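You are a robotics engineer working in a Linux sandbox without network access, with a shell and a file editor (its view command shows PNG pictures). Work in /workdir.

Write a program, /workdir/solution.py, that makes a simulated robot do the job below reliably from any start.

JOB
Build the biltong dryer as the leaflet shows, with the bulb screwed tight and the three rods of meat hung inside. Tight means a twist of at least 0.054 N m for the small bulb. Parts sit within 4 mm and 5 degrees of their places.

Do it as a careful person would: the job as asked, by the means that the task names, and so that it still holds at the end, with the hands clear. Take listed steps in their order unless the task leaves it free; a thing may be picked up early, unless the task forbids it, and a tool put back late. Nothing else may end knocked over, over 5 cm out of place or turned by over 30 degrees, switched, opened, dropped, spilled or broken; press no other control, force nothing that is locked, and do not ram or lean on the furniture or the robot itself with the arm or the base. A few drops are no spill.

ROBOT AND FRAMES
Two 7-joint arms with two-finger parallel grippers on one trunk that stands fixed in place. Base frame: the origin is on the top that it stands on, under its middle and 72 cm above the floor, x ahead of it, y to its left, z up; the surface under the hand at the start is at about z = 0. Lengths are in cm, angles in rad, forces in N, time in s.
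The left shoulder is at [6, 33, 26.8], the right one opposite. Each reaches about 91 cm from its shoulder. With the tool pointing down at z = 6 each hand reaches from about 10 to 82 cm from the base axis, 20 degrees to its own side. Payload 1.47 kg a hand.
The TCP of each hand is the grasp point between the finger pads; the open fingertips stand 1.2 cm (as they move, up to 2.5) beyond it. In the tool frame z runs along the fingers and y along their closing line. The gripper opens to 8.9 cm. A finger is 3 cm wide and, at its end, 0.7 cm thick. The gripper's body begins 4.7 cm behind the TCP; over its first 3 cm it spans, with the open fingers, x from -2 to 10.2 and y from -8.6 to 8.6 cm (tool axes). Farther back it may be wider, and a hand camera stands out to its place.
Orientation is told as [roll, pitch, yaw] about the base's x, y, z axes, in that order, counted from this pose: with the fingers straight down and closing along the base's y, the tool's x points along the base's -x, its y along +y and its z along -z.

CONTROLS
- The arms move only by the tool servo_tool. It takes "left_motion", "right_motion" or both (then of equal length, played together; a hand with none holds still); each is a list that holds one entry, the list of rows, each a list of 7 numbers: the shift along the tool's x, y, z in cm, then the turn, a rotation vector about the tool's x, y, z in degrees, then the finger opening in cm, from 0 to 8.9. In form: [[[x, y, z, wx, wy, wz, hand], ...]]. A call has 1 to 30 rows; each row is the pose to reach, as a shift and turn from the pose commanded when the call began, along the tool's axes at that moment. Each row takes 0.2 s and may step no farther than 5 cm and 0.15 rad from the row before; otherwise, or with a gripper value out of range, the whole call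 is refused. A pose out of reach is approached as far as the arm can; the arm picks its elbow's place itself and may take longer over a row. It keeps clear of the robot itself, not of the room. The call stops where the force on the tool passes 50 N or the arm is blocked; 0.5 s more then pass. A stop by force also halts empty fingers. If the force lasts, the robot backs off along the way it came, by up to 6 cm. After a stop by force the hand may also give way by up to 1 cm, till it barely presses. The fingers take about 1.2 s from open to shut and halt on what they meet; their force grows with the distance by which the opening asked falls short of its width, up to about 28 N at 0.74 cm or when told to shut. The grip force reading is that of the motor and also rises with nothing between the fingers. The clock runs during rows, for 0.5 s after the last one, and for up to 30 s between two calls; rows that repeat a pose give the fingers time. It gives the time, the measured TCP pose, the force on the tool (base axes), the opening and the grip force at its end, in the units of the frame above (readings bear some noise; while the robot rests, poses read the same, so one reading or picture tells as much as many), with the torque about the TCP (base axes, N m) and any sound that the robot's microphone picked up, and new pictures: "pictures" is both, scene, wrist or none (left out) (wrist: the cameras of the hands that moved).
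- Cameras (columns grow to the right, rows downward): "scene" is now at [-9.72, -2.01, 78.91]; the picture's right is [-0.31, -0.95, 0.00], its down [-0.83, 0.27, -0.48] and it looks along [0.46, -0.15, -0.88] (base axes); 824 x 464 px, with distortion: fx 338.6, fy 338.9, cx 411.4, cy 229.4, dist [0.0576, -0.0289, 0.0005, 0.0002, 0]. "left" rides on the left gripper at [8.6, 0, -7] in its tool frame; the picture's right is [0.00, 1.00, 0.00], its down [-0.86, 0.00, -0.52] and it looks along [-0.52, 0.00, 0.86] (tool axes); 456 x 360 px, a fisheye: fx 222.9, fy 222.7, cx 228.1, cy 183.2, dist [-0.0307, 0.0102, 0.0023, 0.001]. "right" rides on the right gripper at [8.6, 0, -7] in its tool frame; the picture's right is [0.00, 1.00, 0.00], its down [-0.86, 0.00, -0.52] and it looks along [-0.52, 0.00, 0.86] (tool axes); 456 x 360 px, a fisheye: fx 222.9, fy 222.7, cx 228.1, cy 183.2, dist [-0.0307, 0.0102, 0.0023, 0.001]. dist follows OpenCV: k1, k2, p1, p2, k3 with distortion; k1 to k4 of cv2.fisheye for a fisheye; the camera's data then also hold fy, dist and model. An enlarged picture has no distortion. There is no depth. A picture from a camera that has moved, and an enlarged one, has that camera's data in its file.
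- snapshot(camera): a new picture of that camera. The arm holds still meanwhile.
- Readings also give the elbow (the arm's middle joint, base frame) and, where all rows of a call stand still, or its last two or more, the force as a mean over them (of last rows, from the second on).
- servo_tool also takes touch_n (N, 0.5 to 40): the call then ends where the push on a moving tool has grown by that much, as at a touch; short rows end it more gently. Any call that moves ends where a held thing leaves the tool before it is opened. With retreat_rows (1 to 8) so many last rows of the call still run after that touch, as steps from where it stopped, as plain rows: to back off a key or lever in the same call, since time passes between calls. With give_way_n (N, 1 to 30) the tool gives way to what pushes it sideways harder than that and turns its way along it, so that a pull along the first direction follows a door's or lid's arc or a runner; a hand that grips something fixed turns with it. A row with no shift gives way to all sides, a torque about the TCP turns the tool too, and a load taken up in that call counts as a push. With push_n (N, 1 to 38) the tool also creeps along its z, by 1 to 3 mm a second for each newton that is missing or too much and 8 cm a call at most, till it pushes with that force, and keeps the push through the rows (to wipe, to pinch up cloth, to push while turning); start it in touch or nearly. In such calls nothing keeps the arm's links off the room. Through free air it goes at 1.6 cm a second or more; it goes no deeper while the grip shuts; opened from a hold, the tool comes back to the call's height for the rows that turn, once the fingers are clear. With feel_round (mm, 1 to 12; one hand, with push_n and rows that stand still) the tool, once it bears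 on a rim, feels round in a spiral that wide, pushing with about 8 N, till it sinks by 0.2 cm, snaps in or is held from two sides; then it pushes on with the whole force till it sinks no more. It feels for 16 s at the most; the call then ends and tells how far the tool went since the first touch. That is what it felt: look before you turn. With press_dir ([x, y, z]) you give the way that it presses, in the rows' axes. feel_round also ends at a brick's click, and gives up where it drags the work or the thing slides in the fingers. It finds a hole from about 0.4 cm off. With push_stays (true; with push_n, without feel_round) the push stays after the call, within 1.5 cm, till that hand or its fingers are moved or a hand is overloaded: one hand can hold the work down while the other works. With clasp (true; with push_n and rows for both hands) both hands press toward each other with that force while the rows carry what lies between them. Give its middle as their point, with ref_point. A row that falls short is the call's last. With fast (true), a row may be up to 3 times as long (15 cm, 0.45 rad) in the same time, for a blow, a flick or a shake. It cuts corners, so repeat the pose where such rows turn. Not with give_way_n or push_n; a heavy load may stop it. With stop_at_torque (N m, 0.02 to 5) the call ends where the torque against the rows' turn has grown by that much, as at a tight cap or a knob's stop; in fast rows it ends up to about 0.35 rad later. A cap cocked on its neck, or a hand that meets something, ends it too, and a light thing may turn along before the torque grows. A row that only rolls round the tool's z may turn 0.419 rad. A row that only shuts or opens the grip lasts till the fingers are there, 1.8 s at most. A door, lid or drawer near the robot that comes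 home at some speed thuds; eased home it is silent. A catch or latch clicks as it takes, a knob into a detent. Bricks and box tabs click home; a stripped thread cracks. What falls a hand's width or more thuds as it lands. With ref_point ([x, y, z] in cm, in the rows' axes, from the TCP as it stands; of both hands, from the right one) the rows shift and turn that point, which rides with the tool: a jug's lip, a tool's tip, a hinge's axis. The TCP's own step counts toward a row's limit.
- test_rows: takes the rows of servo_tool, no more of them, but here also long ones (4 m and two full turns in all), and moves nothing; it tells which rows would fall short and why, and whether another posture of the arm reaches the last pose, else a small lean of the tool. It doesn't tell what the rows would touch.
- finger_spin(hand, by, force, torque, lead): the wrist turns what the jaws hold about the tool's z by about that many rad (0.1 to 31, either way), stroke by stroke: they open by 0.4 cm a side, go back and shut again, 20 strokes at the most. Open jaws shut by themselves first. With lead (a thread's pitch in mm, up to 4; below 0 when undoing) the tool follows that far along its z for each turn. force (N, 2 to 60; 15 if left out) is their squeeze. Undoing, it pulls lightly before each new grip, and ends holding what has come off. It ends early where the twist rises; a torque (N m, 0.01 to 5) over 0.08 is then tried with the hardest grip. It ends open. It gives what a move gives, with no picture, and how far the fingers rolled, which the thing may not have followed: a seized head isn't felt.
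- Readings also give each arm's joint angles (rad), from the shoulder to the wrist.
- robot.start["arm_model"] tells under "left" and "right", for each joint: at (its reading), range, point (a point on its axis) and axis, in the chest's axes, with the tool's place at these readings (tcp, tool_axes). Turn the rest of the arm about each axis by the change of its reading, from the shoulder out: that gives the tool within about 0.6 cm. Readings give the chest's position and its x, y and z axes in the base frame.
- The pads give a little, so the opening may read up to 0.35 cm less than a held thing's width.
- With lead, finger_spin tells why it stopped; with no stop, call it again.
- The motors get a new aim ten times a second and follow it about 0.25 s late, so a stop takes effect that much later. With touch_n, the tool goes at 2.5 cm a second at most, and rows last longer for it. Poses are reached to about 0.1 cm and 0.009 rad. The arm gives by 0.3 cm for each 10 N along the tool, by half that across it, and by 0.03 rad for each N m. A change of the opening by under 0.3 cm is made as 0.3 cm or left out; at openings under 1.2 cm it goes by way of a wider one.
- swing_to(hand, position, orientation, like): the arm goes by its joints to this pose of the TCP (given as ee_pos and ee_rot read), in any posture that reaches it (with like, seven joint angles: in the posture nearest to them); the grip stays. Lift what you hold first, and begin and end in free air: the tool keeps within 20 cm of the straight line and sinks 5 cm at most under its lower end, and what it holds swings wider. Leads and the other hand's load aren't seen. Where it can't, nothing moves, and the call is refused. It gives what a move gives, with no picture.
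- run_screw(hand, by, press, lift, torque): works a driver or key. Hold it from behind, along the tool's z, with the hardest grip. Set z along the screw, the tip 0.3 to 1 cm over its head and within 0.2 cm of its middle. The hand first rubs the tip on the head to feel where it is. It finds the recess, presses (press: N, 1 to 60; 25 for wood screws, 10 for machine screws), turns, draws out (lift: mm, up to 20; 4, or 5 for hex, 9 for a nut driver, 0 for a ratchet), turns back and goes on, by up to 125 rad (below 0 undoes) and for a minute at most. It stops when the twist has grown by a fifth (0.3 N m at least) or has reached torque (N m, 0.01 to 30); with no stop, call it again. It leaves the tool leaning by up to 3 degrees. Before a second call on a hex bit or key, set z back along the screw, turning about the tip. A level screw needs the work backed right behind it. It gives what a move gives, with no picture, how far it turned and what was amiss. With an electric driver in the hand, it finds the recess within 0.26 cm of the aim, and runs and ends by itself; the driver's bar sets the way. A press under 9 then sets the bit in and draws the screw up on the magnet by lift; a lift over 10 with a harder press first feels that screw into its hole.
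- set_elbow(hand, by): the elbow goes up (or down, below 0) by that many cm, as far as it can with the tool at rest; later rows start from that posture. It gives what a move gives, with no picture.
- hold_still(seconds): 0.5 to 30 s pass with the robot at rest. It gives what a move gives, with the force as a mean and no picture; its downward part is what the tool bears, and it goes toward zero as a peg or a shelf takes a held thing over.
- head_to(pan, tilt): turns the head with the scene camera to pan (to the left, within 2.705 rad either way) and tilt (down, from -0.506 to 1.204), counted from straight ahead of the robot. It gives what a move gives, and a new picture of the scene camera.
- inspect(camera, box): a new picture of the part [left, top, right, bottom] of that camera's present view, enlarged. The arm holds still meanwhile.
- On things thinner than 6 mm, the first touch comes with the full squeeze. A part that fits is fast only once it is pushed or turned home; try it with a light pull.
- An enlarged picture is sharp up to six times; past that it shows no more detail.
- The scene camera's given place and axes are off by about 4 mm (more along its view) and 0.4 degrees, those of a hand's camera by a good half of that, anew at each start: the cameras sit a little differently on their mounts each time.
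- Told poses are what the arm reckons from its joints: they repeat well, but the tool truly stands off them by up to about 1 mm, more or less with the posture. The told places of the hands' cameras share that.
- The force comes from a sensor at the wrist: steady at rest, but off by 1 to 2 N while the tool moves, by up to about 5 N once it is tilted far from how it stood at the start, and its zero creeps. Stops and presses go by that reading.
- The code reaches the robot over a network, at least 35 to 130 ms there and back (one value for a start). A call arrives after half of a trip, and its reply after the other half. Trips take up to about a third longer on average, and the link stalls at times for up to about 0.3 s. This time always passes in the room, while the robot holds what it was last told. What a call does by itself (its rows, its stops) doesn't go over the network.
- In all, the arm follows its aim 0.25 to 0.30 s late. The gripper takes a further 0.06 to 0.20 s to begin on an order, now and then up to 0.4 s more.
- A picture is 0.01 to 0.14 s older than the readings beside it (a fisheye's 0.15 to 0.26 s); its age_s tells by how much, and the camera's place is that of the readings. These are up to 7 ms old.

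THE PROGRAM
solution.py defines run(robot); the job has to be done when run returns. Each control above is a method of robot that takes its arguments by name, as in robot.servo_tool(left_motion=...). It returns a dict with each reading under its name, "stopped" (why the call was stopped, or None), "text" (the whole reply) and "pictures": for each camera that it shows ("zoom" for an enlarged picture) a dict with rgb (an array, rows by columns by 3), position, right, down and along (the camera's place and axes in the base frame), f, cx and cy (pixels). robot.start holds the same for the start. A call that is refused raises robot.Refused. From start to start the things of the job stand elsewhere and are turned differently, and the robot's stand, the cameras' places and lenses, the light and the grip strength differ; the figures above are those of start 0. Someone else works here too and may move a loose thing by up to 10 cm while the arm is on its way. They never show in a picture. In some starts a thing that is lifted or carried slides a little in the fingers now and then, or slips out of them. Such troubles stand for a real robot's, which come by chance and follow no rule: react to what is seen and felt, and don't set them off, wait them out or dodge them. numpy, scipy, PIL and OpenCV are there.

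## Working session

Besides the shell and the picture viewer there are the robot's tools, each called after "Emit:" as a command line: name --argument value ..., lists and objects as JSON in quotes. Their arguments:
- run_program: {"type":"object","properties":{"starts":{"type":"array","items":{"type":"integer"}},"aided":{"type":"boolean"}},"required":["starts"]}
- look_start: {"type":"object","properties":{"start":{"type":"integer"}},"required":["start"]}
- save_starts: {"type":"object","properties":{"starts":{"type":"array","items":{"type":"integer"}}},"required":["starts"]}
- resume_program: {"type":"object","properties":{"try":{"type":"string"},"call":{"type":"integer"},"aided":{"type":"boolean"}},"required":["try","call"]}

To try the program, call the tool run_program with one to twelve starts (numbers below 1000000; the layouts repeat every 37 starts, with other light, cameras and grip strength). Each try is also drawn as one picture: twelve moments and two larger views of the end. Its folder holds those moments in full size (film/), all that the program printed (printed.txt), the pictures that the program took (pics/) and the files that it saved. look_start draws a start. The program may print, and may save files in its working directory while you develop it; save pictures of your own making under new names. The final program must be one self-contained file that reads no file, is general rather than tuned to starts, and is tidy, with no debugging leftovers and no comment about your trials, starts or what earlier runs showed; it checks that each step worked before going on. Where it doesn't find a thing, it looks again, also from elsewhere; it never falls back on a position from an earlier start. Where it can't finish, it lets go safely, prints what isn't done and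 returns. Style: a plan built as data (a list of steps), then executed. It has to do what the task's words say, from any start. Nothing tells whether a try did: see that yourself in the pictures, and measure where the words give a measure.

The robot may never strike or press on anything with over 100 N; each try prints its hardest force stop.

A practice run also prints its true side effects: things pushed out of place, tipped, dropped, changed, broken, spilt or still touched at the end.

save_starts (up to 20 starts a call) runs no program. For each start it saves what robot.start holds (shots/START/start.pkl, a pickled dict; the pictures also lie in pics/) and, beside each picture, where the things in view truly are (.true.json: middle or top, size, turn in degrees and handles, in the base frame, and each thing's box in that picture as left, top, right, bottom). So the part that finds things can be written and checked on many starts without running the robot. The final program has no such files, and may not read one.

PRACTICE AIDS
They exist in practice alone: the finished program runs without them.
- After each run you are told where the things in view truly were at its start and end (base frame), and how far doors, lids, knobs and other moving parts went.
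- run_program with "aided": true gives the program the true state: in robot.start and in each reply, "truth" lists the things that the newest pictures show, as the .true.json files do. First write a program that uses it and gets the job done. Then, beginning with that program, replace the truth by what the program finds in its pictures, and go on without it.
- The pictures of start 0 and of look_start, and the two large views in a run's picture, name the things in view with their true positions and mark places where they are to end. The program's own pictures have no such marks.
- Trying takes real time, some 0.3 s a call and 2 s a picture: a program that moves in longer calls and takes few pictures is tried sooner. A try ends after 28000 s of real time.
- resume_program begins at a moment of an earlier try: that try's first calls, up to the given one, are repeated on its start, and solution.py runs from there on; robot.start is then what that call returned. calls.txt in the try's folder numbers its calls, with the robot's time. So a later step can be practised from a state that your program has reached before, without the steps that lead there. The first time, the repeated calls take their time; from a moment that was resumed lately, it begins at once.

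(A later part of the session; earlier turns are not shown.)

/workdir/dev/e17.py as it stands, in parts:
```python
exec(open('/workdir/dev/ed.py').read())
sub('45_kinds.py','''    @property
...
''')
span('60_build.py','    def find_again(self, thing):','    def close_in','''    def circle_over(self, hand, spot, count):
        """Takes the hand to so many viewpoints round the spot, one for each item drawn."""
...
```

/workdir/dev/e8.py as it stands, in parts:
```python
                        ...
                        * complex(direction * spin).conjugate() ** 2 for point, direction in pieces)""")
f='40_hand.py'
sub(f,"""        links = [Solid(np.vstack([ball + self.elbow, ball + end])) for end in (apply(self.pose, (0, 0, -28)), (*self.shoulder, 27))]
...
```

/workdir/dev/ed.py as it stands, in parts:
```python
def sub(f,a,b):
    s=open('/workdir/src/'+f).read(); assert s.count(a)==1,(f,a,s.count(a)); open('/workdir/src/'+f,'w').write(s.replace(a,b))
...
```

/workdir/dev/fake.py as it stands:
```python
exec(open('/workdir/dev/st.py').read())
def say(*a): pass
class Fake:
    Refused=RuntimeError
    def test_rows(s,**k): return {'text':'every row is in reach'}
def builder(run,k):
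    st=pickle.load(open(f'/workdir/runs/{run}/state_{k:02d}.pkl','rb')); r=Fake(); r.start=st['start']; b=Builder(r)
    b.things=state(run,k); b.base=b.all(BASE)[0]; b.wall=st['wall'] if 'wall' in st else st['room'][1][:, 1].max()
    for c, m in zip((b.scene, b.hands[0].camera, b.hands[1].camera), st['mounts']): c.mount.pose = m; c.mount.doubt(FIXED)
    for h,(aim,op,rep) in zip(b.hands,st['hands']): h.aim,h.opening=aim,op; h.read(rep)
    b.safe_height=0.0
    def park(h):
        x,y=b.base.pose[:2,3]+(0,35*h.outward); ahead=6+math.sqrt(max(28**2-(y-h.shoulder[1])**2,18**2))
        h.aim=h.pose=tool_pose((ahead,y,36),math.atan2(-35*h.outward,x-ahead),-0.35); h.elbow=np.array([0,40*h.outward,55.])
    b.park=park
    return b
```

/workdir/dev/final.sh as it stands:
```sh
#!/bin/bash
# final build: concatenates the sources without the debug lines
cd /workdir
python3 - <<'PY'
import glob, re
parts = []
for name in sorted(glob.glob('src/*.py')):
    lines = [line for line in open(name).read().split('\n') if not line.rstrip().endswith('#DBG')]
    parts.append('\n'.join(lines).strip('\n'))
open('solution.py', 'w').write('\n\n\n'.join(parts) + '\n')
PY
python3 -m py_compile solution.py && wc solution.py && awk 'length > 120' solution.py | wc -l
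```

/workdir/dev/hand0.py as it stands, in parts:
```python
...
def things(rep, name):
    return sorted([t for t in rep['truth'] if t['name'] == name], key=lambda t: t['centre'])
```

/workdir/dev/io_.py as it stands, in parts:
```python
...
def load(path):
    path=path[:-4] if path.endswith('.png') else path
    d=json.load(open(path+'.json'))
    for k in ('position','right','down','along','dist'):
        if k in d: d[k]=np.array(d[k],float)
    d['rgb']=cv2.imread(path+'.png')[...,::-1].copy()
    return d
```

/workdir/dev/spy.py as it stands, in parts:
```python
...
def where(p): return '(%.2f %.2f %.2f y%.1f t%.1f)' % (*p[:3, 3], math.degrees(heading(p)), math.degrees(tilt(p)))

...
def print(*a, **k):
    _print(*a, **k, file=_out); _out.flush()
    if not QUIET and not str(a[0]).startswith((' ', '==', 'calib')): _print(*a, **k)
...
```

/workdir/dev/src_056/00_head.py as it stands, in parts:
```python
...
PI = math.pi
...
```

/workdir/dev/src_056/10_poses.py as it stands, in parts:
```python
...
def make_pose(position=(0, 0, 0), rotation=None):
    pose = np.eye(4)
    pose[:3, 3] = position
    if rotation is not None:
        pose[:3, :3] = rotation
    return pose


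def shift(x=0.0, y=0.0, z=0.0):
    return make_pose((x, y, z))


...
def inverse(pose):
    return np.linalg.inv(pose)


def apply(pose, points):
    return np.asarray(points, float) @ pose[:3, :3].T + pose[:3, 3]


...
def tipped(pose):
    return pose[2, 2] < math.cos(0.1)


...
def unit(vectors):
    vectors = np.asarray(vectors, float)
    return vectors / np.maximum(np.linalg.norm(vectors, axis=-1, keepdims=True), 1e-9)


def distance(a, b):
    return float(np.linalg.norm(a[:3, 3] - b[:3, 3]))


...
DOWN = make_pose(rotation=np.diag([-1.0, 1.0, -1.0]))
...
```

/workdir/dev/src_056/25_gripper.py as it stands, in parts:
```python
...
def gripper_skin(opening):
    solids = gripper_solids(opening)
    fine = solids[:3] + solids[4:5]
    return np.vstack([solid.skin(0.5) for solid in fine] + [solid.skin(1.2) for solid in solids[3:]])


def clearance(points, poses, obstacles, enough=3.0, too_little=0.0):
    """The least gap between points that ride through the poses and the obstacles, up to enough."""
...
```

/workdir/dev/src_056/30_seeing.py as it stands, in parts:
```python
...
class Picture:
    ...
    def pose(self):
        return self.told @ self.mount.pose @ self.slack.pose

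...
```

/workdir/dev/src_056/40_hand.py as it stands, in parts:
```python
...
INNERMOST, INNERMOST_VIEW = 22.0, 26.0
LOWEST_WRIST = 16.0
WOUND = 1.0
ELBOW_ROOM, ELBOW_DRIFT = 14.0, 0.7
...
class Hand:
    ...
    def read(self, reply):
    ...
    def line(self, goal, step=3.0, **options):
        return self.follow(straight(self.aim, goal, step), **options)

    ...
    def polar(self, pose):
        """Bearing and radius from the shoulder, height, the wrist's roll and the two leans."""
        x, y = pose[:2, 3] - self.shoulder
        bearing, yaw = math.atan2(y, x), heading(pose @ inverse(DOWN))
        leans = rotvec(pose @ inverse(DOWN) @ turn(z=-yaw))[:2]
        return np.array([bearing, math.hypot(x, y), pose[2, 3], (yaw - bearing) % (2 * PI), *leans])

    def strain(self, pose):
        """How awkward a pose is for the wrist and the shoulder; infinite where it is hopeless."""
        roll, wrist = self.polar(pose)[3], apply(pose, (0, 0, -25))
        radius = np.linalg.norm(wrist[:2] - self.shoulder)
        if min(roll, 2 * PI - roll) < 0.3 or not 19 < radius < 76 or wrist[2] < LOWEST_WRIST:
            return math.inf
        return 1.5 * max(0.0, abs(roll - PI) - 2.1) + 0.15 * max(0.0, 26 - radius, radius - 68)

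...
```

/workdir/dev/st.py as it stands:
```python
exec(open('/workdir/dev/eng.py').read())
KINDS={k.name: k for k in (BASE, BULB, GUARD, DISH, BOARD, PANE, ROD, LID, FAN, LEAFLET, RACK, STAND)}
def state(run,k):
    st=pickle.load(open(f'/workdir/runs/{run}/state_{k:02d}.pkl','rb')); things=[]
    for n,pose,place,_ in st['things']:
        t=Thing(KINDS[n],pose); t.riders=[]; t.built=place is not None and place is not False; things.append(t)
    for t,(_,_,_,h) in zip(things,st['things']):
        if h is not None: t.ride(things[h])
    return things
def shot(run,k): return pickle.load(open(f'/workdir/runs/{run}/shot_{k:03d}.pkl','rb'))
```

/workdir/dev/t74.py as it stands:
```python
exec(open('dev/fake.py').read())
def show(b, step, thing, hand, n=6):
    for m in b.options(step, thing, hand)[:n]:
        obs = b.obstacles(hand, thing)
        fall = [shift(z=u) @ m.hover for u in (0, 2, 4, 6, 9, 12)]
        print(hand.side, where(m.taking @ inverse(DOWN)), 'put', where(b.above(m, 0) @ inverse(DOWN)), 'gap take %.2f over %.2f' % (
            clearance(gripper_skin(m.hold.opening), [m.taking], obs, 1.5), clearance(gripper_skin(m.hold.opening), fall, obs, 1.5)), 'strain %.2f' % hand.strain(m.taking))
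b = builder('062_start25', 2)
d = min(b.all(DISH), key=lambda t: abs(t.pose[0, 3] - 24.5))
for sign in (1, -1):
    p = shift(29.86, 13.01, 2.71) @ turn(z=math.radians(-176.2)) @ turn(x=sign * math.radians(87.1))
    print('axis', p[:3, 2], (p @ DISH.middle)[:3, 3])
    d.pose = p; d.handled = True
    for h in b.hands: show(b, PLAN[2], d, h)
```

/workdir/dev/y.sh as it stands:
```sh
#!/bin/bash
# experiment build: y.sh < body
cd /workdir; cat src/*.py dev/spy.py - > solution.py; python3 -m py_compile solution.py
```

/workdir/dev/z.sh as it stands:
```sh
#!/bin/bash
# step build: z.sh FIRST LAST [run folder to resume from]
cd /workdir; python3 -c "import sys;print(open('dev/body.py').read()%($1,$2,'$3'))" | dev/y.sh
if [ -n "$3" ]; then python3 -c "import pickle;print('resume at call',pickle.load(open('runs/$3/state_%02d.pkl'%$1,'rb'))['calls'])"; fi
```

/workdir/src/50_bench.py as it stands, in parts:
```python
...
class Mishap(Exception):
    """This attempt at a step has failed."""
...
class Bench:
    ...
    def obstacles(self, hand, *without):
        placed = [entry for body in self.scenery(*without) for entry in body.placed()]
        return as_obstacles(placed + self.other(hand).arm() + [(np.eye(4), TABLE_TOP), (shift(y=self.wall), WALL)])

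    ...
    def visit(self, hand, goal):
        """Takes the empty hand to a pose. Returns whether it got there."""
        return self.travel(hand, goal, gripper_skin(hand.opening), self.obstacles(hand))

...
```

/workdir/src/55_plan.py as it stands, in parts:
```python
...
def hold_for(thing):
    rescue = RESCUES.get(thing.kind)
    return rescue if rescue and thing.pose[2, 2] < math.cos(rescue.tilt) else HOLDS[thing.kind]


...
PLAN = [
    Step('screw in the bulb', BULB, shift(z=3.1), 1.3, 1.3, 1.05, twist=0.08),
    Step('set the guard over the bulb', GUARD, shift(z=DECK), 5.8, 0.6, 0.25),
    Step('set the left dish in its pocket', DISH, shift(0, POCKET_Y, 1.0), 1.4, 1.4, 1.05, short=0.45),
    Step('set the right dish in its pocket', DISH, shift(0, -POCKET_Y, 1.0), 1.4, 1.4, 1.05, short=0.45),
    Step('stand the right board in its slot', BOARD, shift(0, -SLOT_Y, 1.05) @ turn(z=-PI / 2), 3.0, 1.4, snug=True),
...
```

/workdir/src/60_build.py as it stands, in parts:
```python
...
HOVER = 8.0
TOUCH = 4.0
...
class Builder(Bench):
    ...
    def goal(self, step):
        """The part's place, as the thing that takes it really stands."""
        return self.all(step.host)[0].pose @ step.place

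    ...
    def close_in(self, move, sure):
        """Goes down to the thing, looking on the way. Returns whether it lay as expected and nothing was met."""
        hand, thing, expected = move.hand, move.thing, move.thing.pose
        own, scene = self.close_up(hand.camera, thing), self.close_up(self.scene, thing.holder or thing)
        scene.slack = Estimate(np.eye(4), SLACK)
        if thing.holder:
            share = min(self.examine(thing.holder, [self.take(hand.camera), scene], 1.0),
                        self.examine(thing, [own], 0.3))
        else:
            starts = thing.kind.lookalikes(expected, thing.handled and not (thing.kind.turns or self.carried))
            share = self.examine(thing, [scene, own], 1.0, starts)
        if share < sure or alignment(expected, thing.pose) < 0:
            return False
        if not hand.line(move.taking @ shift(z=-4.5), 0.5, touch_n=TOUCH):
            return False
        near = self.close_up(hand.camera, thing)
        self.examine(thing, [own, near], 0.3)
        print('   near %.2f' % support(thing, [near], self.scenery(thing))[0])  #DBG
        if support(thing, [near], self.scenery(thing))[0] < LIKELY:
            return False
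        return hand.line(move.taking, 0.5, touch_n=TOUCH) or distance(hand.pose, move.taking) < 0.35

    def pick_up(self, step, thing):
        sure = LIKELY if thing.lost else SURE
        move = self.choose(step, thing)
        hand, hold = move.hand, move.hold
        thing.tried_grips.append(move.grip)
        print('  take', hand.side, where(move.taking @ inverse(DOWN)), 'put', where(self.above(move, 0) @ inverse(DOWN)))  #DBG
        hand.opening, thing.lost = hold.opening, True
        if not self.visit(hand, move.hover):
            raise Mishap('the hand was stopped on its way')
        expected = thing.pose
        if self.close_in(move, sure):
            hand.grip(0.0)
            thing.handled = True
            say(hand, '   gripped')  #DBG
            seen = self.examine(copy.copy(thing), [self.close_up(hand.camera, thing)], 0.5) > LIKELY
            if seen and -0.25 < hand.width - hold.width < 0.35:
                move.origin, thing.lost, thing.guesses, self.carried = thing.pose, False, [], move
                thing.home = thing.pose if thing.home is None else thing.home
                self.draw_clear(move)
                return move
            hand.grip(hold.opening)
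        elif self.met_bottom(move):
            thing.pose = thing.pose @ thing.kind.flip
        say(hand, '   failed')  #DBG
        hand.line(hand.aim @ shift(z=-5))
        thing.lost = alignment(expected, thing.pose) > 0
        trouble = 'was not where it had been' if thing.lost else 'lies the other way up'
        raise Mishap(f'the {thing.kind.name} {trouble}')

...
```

```bash
cd /workdir && python3 - <<'EOF'
exec(open('dev/ed.py').read())
sub('40_hand.py', """        radius = np.linalg.norm(wrist[:2] - self.shoulder)
        if min(roll, 2 * PI - roll) < 0.3 or not 19 < radius < 76 or wrist[2] < LOWEST_WRIST:
""", """        radius = np.linalg.norm(wrist[:2] - self.shoulder)
        folded = radius - np.linalg.norm(pose[:2, 3] - self.shoulder) > MOST_FOLDED
        if min(roll, 2 * PI - roll) < 0.3 or not 19 < radius < 76 or wrist[2] < LOWEST_WRIST or folded:
""")
sub('40_hand.py', "LOWEST_WRIST = 16.0\n", "LOWEST_WRIST, MOST_FOLDED = 16.0, 20.0\n")
sub('60_build.py', """        return hand.line(move.taking, 0.5, touch_n=TOUCH) or distance(hand.pose, move.taking) < 0.35
""", """        near_enough = 0.8 if tipped(thing.pose) else 0.35
        return hand.line(move.taking, 0.5, touch_n=TOUCH) or distance(hand.pose, move.taking) < near_enough
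""")
sub('60_build.py', """        if not self.visit(hand, move.hover):
            raise Mishap('the hand was stopped on its way')
        expected = thing.pose
""", """        if not self.visit(hand, move.hover):
            # That speaks against the grip rather than against where the thing was found.
            thing.tried_grips, thing.guesses = thing.tried_grips + 2 * [move.grip], thing.guesses[:-1]
            raise Mishap('the hand was stopped on its way')
        expected = thing.pose
""")
EOF
grep -n "def tipped" -A3 src/*.py; for s in 0 1 8; do echo "== $s"; grep "FOUND.*board\|DROP.*board" runs/061_start$s/log.txt | cut -c1-200 | head -4; done; grep -n "def board_shape" -A22 src/27_kit.py; grep -n "def pane_shape" -A12 src/27_kit.py
```

```text
src/10_poses.py:46:def tipped(pose):
src/10_poses.py-47-    return pose[2, 2] < math.cos(0.1)
src/10_poses.py-48-
src/10_poses.py-49-
== 0
 DROP end board (42.49 6.67 16.79 y-37.8 t0.2) call 284
 FOUND 24 end board (34.56 11.65 1.83 y46.3 t86.1) [29.   6.8  2.3] [([29.0, 6.8, 2.3], -90.0, 86), ([52.7, 23.0, 8.1], 180.0, 0)] shot 107 call 312
 DROP end board (35.21 7.38 16.82 y62.4 t0.1) call 361
 FOUND 25 end board (37.64 3.38 3.48 y70.0 t90.2) [37.7 -4.   3.5] [([31.2, -25.0, 8.4], 90.0, 0), ([37.7, -3.9, 3.4], -180.0, 90)] shot 134 call 389
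== 1
 DROP end board (31.14 -25.05 16.67 y-90.0 t0.1) call 282
 FOUND 24 end board (31.96 -25.83 3.15 y-90.8 t97.1) [ 31.9 -33.2   2.2] [([31.9, -33.1, 2.2], -90.0, 97), ([52.7, 23.0, 8.1], 180.0, 0)] shot 107 call 315
== 8
 DROP end board (41.57 2.57 16.72 y-48.6 t0.1) call 312
 FOUND 24 end board (28.41 4.87 2.33 y-9.7 t90.1) [35.8  4.8  2.3] [([35.9, 4.8, 2.3], 90.0, 90), ([53.0, 24.2, 8.1], 178.0, 0)] shot 114 call 340
 FOUND 25 end board (28.43 4.84 2.28 y-9.1 t90.1) [35.8  4.8  2.3] [([35.9, 4.8, 2.3], 90.0, 90), ([53.0, 24.2, 8.1], 178.0, 0)] shot 123 call 365
 FOUND 26 end board (28.42 4.90 2.29 y-9.7 t90.2) [35.8  4.8  2.3] [([35.9, 4.8, 2.3], 90.0, 90), ([53.0, 24.2, 8.1], 178.0, 0)] shot 154 call 459
60:def board_shape():
61-    """Its grooves face -x."""
62-    shape, top, seat = Shape(0.7), BOARD_TOP, BOARD_TOP - NOTCH_DEPTH
63-    for side in (-1, 1):
64-        inner, near, far, end = (side * y for y in (NOTCH + 0.74, GROOVE - 0.185, GROOVE + 0.185, 6.48))
65-        shape.loop([(0.6, inner, top), (0.6, end, top), (-0.6, end, top), (-0.6, far, top), (-0.06, far, top),
66-                    (-0.06, near, top), (-0.6, near, top), (-0.6, inner, top)])
67-        shape.loop(rectangle(0.6, NOTCH / 2 - 0.74, top, y=side * NOTCH / 2))
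68-        shape.solids += [block(0.6, NOTCH / 2 - 0.74, seat, top, y=side * NOTCH / 2),
69-                         block(0.6, abs(end - inner) / 2, seat, top, y=(end + inner) / 2)]
70-        for y in (near, far):
71-            shape.line((-0.6, y, 0), (-0.6, y, top), (-1, 0, 0))
72-        x = side * 0.6
73-        for y in (-6.48, 6.48):
74-            shape.line((x, y, 0), (x, y, top))
75-        for y in (-NOTCH, 0, NOTCH):
76-            notch = [(x, y + across, z) for across, z in ((-0.74, top), (-0.46, top - 0.45), (-0.46, seat),
77-                                                          (0.46, seat), (0.46, top - 0.45), (0.74, top))]
78-            for start, stop in zip(notch, notch[1:]):
79-                shape.line(start, stop, (side, 0, 0))
80-    shape.loop(rectangle(0.6, 6.48, 0), SIDEWAYS)
81-    shape.solids.append(block(0.6, 6.48, 0, seat))
82-    shape.paint(WOOD, [(0, y, top) for y in (-4.8, -1.6, 1.6, 4.8)])
86:def pane_shape():
87-    shape = Shape(1.0)
88-    shape.box(0.4, 10.66, 11.92, 13.4)
89-    for side in (-1, 1):
90-        for y, half in ((10.66, 0.4), (11.35, 0.15)):
91-            for x in np.linspace(-half, half, 5)[:-1]:
92-                shape.line((x, side * y, 13.4), (x + half / 2, side * y, 13.4))
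93-        for x in (-0.15, 0.15):
94-            shape.line((x, side * 11.35, 0), (x, side * 11.35, 13.4), (0, side, 0))
95-        shape.line((0, side * 11.35, 0), (0, side * 11.35, 13.4), (0, -side, 0))
96-    shape.line((0, -11.35, 0), (0, 11.35, 0), (0, 0, 1))
97-    shape.paint(WOOD, [(0, y, 13.4) for y in (-9, -3, 3, 9)])
98-    shape.solids.append(block(0.15, 11.35, 0, 13.4, glass=True))
```

```bash
cd /workdir && cat > dev/t75.py <<'EOF'
exec(open('dev/fake.py').read())
def why(b, step, thing, hand):
    hold = hold_for(thing); obs = b.obstacles(hand, thing); goal = b.goal(step)
    for c, grip in hold.grips:
        t = thing.pose @ grip
        if t[2, 2] > -0.2: continue
        w = apply(t, (0, 0, -25)); over = [m for back in (1, 3, 5, HOVER) for m in (t @ shift(z=-back), shift(z=back) @ t)]
        end = goal @ grip; we = apply(end, (0, 0, -25))
        print(' ', hand.side, where(t @ inverse(DOWN)), 'strain %.1f r %.0f z %.0f roll %.1f' % (hand.strain(t), np.linalg.norm(w[:2] - hand.shoulder), w[2], hand.polar(t)[3]),
              'gap %.2f %.2f' % (clearance(gripper_skin(hold.opening), [t], obs, 1.5, -9), clearance(gripper_skin(hold.opening), over, obs, 1.5, -9)),
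              '| end', where(end @ inverse(DOWN)), 'strain %.1f r %.0f roll %.1f' % (hand.strain(end), np.linalg.norm(we[:2] - hand.shoulder), hand.polar(end)[3]), 'gap %.2f' % clearance(gripper_skin(hold.release), [end], obs, 1.5, -9))
for run, k, step, (x, y, z, yaw, mid) in (('061_start0', 25, 5, (37.64, 3.38, 3.48, 70, (37.7, -4, 3.5))), ('061_start1', 24, 4, (31.96, -25.83, 3.15, 0, (31.9, -33.2, 2.2))), ('061_start8', 24, 4, (28.41, 4.87, 2.33, 0, (35.8, 4.8, 2.3)))):
    b = builder(run, k); st = pickle.load(open(f'/workdir/runs/{run}/state_{k}.pkl', 'rb')); t = b.things[st['index']]
    zax = unit(np.array(mid) - (x, y, z)); yax = unit(np.cross((0, 0, 1), zax))
    for face in (1, -1):
        t.pose = make_pose((x, y, z), np.column_stack([np.cross(face * yax, zax), face * yax, zax])); print(run, 'face', face, 'base', where(b.base.pose))
        for h in b.hands: why(b, PLAN[step], t, h)
EOF
python3 dev/t75.py
```

```text
061_start0 face 1 base (31.29 -13.49 0.07 y0.1 t0.1)
  left (37.76 -11.58 5.79 y90.5 t44.0) strain 0.3 r 70 z 24 roll 2.5 gap -1.60 -1.26 | end (31.26 -4.27 16.11 y-89.9 t45.9) strain 0.7 r 61 roll 5.7 gap 1.50
  left (37.76 -11.58 5.79 y-89.5 t44.0) strain 0.9 r 70 z 24 roll 5.7 gap -1.49 -1.26 | end (31.26 -4.27 16.11 y90.1 t45.9) strain 0.0 r 61 roll 2.5 gap 1.50
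  left (37.76 -11.70 5.69 y90.5 t52.6) strain 0.6 r 72 z 21 roll 2.5 gap -1.60 -1.40 | end (31.26 -4.18 16.23 y-89.9 t37.3) strain 0.7 r 58 roll 5.7 gap 1.50
  left (37.76 -11.70 5.69 y-89.5 t52.6) strain 1.3 r 72 z 21 roll 5.7 gap -1.56 -1.26 | end (31.26 -4.18 16.23 y90.1 t37.3) strain 0.0 r 58 roll 2.5 gap 1.50
  right (37.76 -11.58 5.79 y90.5 t44.0) strain 0.1 r 32 z 24 roll 1.0 gap -1.60 -1.26 | end (31.26 -4.27 16.11 y-89.9 t45.9) strain 0.0 r 27 roll 3.9 gap 1.50
  right (37.76 -11.58 5.79 y-89.5 t44.0) strain 0.0 r 32 z 24 roll 4.1 gap -1.49 -1.26 | end (31.26 -4.27 16.11 y90.1 t45.9) strain 0.5 r 27 roll 0.7 gap 1.50
  right (37.76 -11.70 5.69 y90.5 t52.6) strain 0.1 r 32 z 21 roll 1.0 gap -1.60 -1.40 | end (31.26 -4.18 16.23 y-89.9 t37.3) strain 0.0 r 29 roll 3.9 gap 1.50
  right (37.76 -11.70 5.69 y-89.5 t52.6) strain 0.0 r 32 z 21 roll 4.1 gap -1.56 -1.26 | end (31.26 -4.18 16.23 y90.1 t37.3) strain 0.5 r 29 roll 0.7 gap 1.50
061_start0 face -1 base (31.29 -13.49 0.07 y0.1 t0.1)
  left (37.76 -11.58 5.79 y90.5 t44.0) strain 0.3 r 70 z 24 roll 2.5 gap -1.60 -1.26 | end (31.25 0.26 16.11 y90.1 t45.8) strain 0.0 r 29 roll 2.5 gap 1.50
  left (37.76 -11.58 5.79 y-89.5 t44.0) strain 0.9 r 70 z 24 roll 5.7 gap -1.49 -1.26 | end (31.25 0.26 16.11 y-89.9 t45.8) strain 0.6 r 29 roll 5.6 gap 1.50
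  left (37.76 -11.70 5.69 y90.5 t52.6) strain 0.6 r 72 z 21 roll 2.5 gap -1.60 -1.40 | end (31.25 0.16 16.23 y90.1 t37.2) strain 0.0 r 31 roll 2.5 gap 1.50
  left (37.76 -11.70 5.69 y-89.5 t52.6) strain 1.3 r 72 z 21 roll 5.7 gap -1.56 -1.26 | end (31.25 0.16 16.23 y-89.9 t37.2) strain 0.6 r 31 roll 5.6 gap 1.50
  right (37.76 -11.58 5.79 y90.5 t44.0) strain 0.1 r 32 z 24 roll 1.0 gap -1.60 -1.26 | end (31.25 0.26 16.11 y90.1 t45.8) strain 0.6 r 57 roll 0.7 gap 0.89
  right (37.76 -11.58 5.79 y-89.5 t44.0) strain 0.0 r 32 z 24 roll 4.1 gap -1.49 -1.26 | end (31.25 0.26 16.11 y-89.9 t45.8) strain 0.0 r 57 roll 3.8 gap 1.50
  right (37.76 -11.70 5.69 y90.5 t52.6) strain 0.1 r 32 z 21 roll 1.0 gap -1.60 -1.40 | end (31.25 0.16 16.23 y90.1 t37.2) strain 0.6 r 54 roll 0.7 gap -0.10
  right (37.76 -11.70 5.69 y-89.5 t52.6) strain 0.0 r 32 z 21 roll 4.1 gap -1.56 -1.26 | end (31.25 0.16 16.23 y-89.9 t37.2) strain 0.0 r 54 roll 3.8 gap -0.19
061_start1 face 1 base (31.13 -13.65 0.00 y0.0 t0.1)
  left (31.84 -40.97 3.48 y89.5 t51.5) strain inf r 97 z 19 roll 2.8 gap -1.33 -0.71 | end (31.11 -22.87 16.04 y90.0 t45.9) strain 0.0 r 45 roll 2.7 gap 1.50
  left (31.84 -40.97 3.48 y-90.5 t51.5) strain inf r 97 z 19 roll 5.9 gap -0.58 -0.60 | end (31.11 -22.87 16.04 y-90.0 t45.9) strain 0.9 r 45 roll 5.9 gap 1.50
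  left (31.84 -41.07 3.37 y89.5 t60.1) strain inf r 99 z 16 roll 2.8 gap -3.02 -2.65 | end (31.11 -22.96 16.16 y90.0 t37.3) strain 0.0 r 48 roll 2.7 gap 1.50
  left (31.84 -41.07 3.37 y-90.5 t60.1) strain inf r 99 z 16 roll 5.9 gap -0.58 -2.65 | end (31.11 -22.96 16.16 y-90.0 t37.3) strain 0.9 r 48 roll 5.9 gap 1.50
  right (31.84 -40.97 3.48 y89.5 t51.5) strain 0.0 r 38 z 19 roll 1.9 gap -1.33 -0.71 | end (31.11 -22.87 16.04 y90.0 t45.9) strain 0.0 r 38 roll 1.2 gap 1.50
  right (31.84 -40.97 3.48 y-90.5 t51.5) strain 0.0 r 38 z 19 roll 5.0 gap -0.58 -0.60 | end (31.11 -22.87 16.04 y-90.0 t45.9) strain 0.0 r 38 roll 4.3 gap 1.50
  right (31.84 -41.07 3.37 y89.5 t60.1) strain inf r 39 z 16 roll 1.9 gap -3.02 -2.65 | end (31.11 -22.96 16.16 y90.0 t37.3) strain 0.0 r 36 roll 1.2 gap 1.50
  right (31.84 -41.07 3.37 y-90.5 t60.1) strain inf r 39 z 16 roll 5.0 gap -0.58 -2.65 | end (31.11 -22.96 16.16 y-90.0 t37.3) strain 0.0 r 36 roll 4.3 gap 1.50
061_start1 face -1 base (31.13 -13.65 0.00 y0.0 t0.1)
  left (31.84 -40.97 3.48 y89.5 t51.5) strain inf r 97 z 19 roll 2.8 gap -1.33 -0.71 | end (31.11 -27.40 16.05 y-90.0 t45.7) strain inf r 82 roll 5.9 gap 0.34
  left (31.84 -40.97 3.48 y-90.5 t51.5) strain inf r 97 z 19 roll 5.9 gap -0.58 -0.60 | end (31.11 -27.40 16.05 y90.0 t45.7) strain inf r 82 roll 2.7 gap 0.07
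  left (31.84 -41.07 3.37 y89.5 t60.1) strain inf r 99 z 16 roll 2.8 gap -3.02 -2.65 | end (31.11 -27.30 16.17 y-90.0 t37.1) strain inf r 79 roll 5.9 gap -0.33
  left (31.84 -41.07 3.37 y-90.5 t60.1) strain inf r 99 z 16 roll 5.9 gap -0.58 -2.65 | end (31.11 -27.30 16.17 y90.0 t37.1) strain inf r 79 roll 2.7 gap -0.33
  right (31.84 -40.97 3.48 y89.5 t51.5) strain 0.0 r 38 z 19 roll 1.9 gap -1.33 -0.71 | end (31.11 -27.40 16.05 y-90.0 t45.7) strain 0.0 r 28 roll 4.5 gap 1.50
  right (31.84 -40.97 3.48 y-90.5 t51.5) strain 0.0 r 38 z 19 roll 5.0 gap -0.58 -0.60 | end (31.11 -27.40 16.05 y90.0 t45.7) strain 0.0 r 28 roll 1.4 gap 1.38
  right (31.84 -41.07 3.37 y89.5 t60.1) strain inf r 39 z 16 roll 1.9 gap -3.02 -2.65 | end (31.11 -27.30 16.17 y-90.0 t37.1) strain 0.0 r 27 roll 4.5 gap 1.50
  right (31.84 -41.07 3.37 y-90.5 t60.1) strain inf r 39 z 16 roll 5.0 gap -0.58 -2.65 | end (31.11 -27.30 16.17 y90.0 t37.1) strain 0.0 r 27 roll 1.3 gap 1.50
061_start8 face 1 base (31.09 -13.54 -0.04 y-0.0 t0.1)
  left (43.39 4.73 4.54 y179.5 t44.4) strain 0.0 r 62 z 22 roll 3.8 gap -5.11 -5.13 | end (31.06 -22.75 15.99 y89.9 t45.9) strain 0.0 r 45 roll 2.7 gap 1.50
  left (43.39 4.73 4.54 y-0.5 t44.4) strain 0.6 r 62 z 22 roll 0.6 gap -4.95 -5.01 | end (31.06 -22.75 15.99 y-90.1 t45.9) strain 0.9 r 45 roll 5.9 gap 1.50
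  left (43.51 4.73 4.44 y179.5 t53.0) strain 0.0 r 64 z 19 roll 3.8 gap -5.84 -5.71 | end (31.06 -22.85 16.11 y89.9 t37.3) strain 0.0 r 48 roll 2.7 gap 1.50
  left (43.51 4.73 4.44 y-0.5 t53.0) strain 0.6 r 64 z 19 roll 0.6 gap -5.78 -5.60 | end (31.06 -22.85 16.11 y-90.1 t37.3) strain 0.9 r 48 roll 5.9 gap 1.50
  right (43.39 4.73 4.54 y179.5 t44.4) strain 0.0 r 67 z 22 roll 2.3 gap -5.11 -5.13 | end (31.06 -22.75 15.99 y89.9 t45.9) strain 0.0 r 38 roll 1.2 gap -0.21
  right (43.39 4.73 4.54 y-0.5 t44.4) strain 0.4 r 67 z 22 roll 5.5 gap -4.95 -5.01 | end (31.06 -22.75 15.99 y-90.1 t45.9) strain 0.0 r 38 roll 4.3 gap -0.21
  right (43.51 4.73 4.44 y179.5 t53.0) strain 0.1 r 69 z 19 roll 2.3 gap -5.84 -5.71 | end (31.06 -22.85 16.11 y89.9 t37.3) strain 0.0 r 36 roll 1.2 gap -0.11
  right (43.51 4.73 4.44 y-0.5 t53.0) strain 0.5 r 69 z 19 roll 5.5 gap -5.78 -5.60 | end (31.06 -22.85 16.11 y-90.1 t37.3) strain 0.0 r 36 roll 4.3 gap -0.26
061_start8 face -1 base (31.09 -13.54 -0.04 y-0.0 t0.1)
  left (43.39 4.73 4.54 y179.5 t44.4) strain 0.0 r 62 z 22 roll 3.8 gap -5.11 -5.13 | end (31.06 -27.28 16.00 y-90.0 t45.7) strain inf r 82 roll 5.9 gap 0.00
  left (43.39 4.73 4.54 y-0.5 t44.4) strain 0.6 r 62 z 22 roll 0.6 gap -4.95 -5.01 | end (31.06 -27.28 16.00 y90.0 t45.7) strain inf r 82 roll 2.7 gap 0.04
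  left (43.51 4.73 4.44 y179.5 t53.0) strain 0.0 r 64 z 19 roll 3.8 gap -5.84 -5.71 | end (31.06 -27.19 16.12 y-90.0 t37.1) strain inf r 79 roll 5.9 gap -0.29
  left (43.51 4.73 4.44 y-0.5 t53.0) strain 0.6 r 64 z 19 roll 0.6 gap -5.78 -5.60 | end (31.06 -27.19 16.12 y90.0 t37.1) strain inf r 79 roll 2.7 gap 0.02
  right (43.39 4.73 4.54 y179.5 t44.4) strain 0.0 r 67 z 22 roll 2.3 gap -5.11 -5.13 | end (31.06 -27.28 16.00 y-90.0 t45.7) strain 0.0 r 28 roll 4.5 gap 1.50
  right (43.39 4.73 4.54 y-0.5 t44.4) strain 0.4 r 67 z 22 roll 5.5 gap -4.95 -5.01 | end (31.06 -27.28 16.00 y90.0 t45.7) strain 0.0 r 28 roll 1.3 gap 1.50
  right (43.51 4.73 4.44 y179.5 t53.0) strain 0.1 r 69 z 19 roll 2.3 gap -5.84 -5.71 | end (31.06 -27.19 16.12 y-90.0 t37.1) strain 0.0 r 27 roll 4.5 gap 1.50
  right (43.51 4.73 4.44 y-0.5 t53.0) strain 0.5 r 69 z 19 roll 5.5 gap -5.78 -5.60 | end (31.06 -27.19 16.12 y90.0 t37.1) strain 0.0 r 27 roll 1.3 gap 1.50
```

```bash
cd /workdir && for d in runs/0[3-6]*_start*; do f=$d/printed.txt; [ -f $f ] || continue; if grep -q "DROP" $d/log.txt 2>/dev/null; then continue; fi; n=$(grep -c "slipped from" $f); if [ $n -gt 0 ]; then echo "$(basename $d): $(grep "slipped from" $f | sed 's/.*: the \(.*\) slipped.*/\1/' | tr '\n' ',') $(grep -c "GIVE UP\|Stopped" $f) $(grep SLIP $f | sed 's/SLIP [a-z ]*//; s/ y.*//' | tr '\n' ' ')"; fi; done; ls -d runs/0[3-6]*_start* | wc -l
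```

```text
036_start12: end board,end board,pane, 1 (44.57 28.13 15.24 (47.95 28.05 15.26 (34.70 28.54 10.31 
036_start16: end board, 1 (48.39 28.00 15.08 
036_start18: end board, 1 (42.44 47.96 12.86 
036_start2: end board, 1 (43.54 28.02 9.90 
036_start3: end board, 1 (48.68 22.91 10.33 
036_start9: end board,end board, 1 (49.45 39.28 16.73 (54.04 39.28 15.58 
037_start67: dish,lid, 0 
037_start68: pane, 1 
037_start70: dish,lid, 0 
037_start71: lid, 0 
040_start105: pane, 1 (43.75 22.82 15.08 
040_start75: dish, 0 (25.84 27.96 6.69 
040_start76: dish, 1 (25.84 47.27 16.00 
040_start96: pane, 0 (43.93 22.99 17.01 
046_start110: lid, 0 (32.77 2.54 18.73 
046_start111: dish, 0 (36.00 33.96 16.38 
046_start112: lid, 0 (16.54 -60.10 16.92 
046_start115: end board,end board, 1 (48.05 23.01 13.73 (31.37 -24.94 5.67 
046_start116: end board,end board, 1 (52.72 28.11 14.68 (32.97 7.49 16.85 
056_start139: end board, 0 
056_start141: end board,lid,fan, 1 
057_start139: fan,fan, 0 (17.13 21.85 15.83 (19.02 26.96 13.23 
057_start141: dish,end board, 0 (30.13 47.93 10.64 (52.49 33.71 13.69 
062_start139: dish,pane,pane, 1 (28.38 27.78 10.72 (39.13 23.23 14.93 (36.02 0.12 31.78 
062_start141: pane, 0 (43.26 34.38 14.85 
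062_start24: lid, 0 (25.16 -48.10 15.05 
062_start25: dish, 1 (31.15 3.57 8.62 
062_start4: dish, 0 (30.58 4.90 8.67 
150
```

```bash
cd /workdir; python3 dev/t74.py | head -4; dev/final.sh; dev/z.sh 0 13
```

```text
axis [-0.066  0.997  0.051] [29.774 14.305  2.776]
left (33.99 17.18 2.91 y93.8 t57.3) put (26.76 3.62 4.89 y-90.5 t29.8) gap take 0.23 over 0.43 strain 0.00
left (33.99 17.23 3.70 y93.8 t41.3) put (26.76 4.40 4.97 y-90.5 t45.9) gap take -0.03 over 0.36 strain 0.00
left (34.02 16.75 3.84 y-86.2 t26.9) put (26.77 4.57 4.50 y89.5 t60.2) gap take -0.03 over 0.77 strain 0.09
 1961 11099 93463 solution.py
0
```

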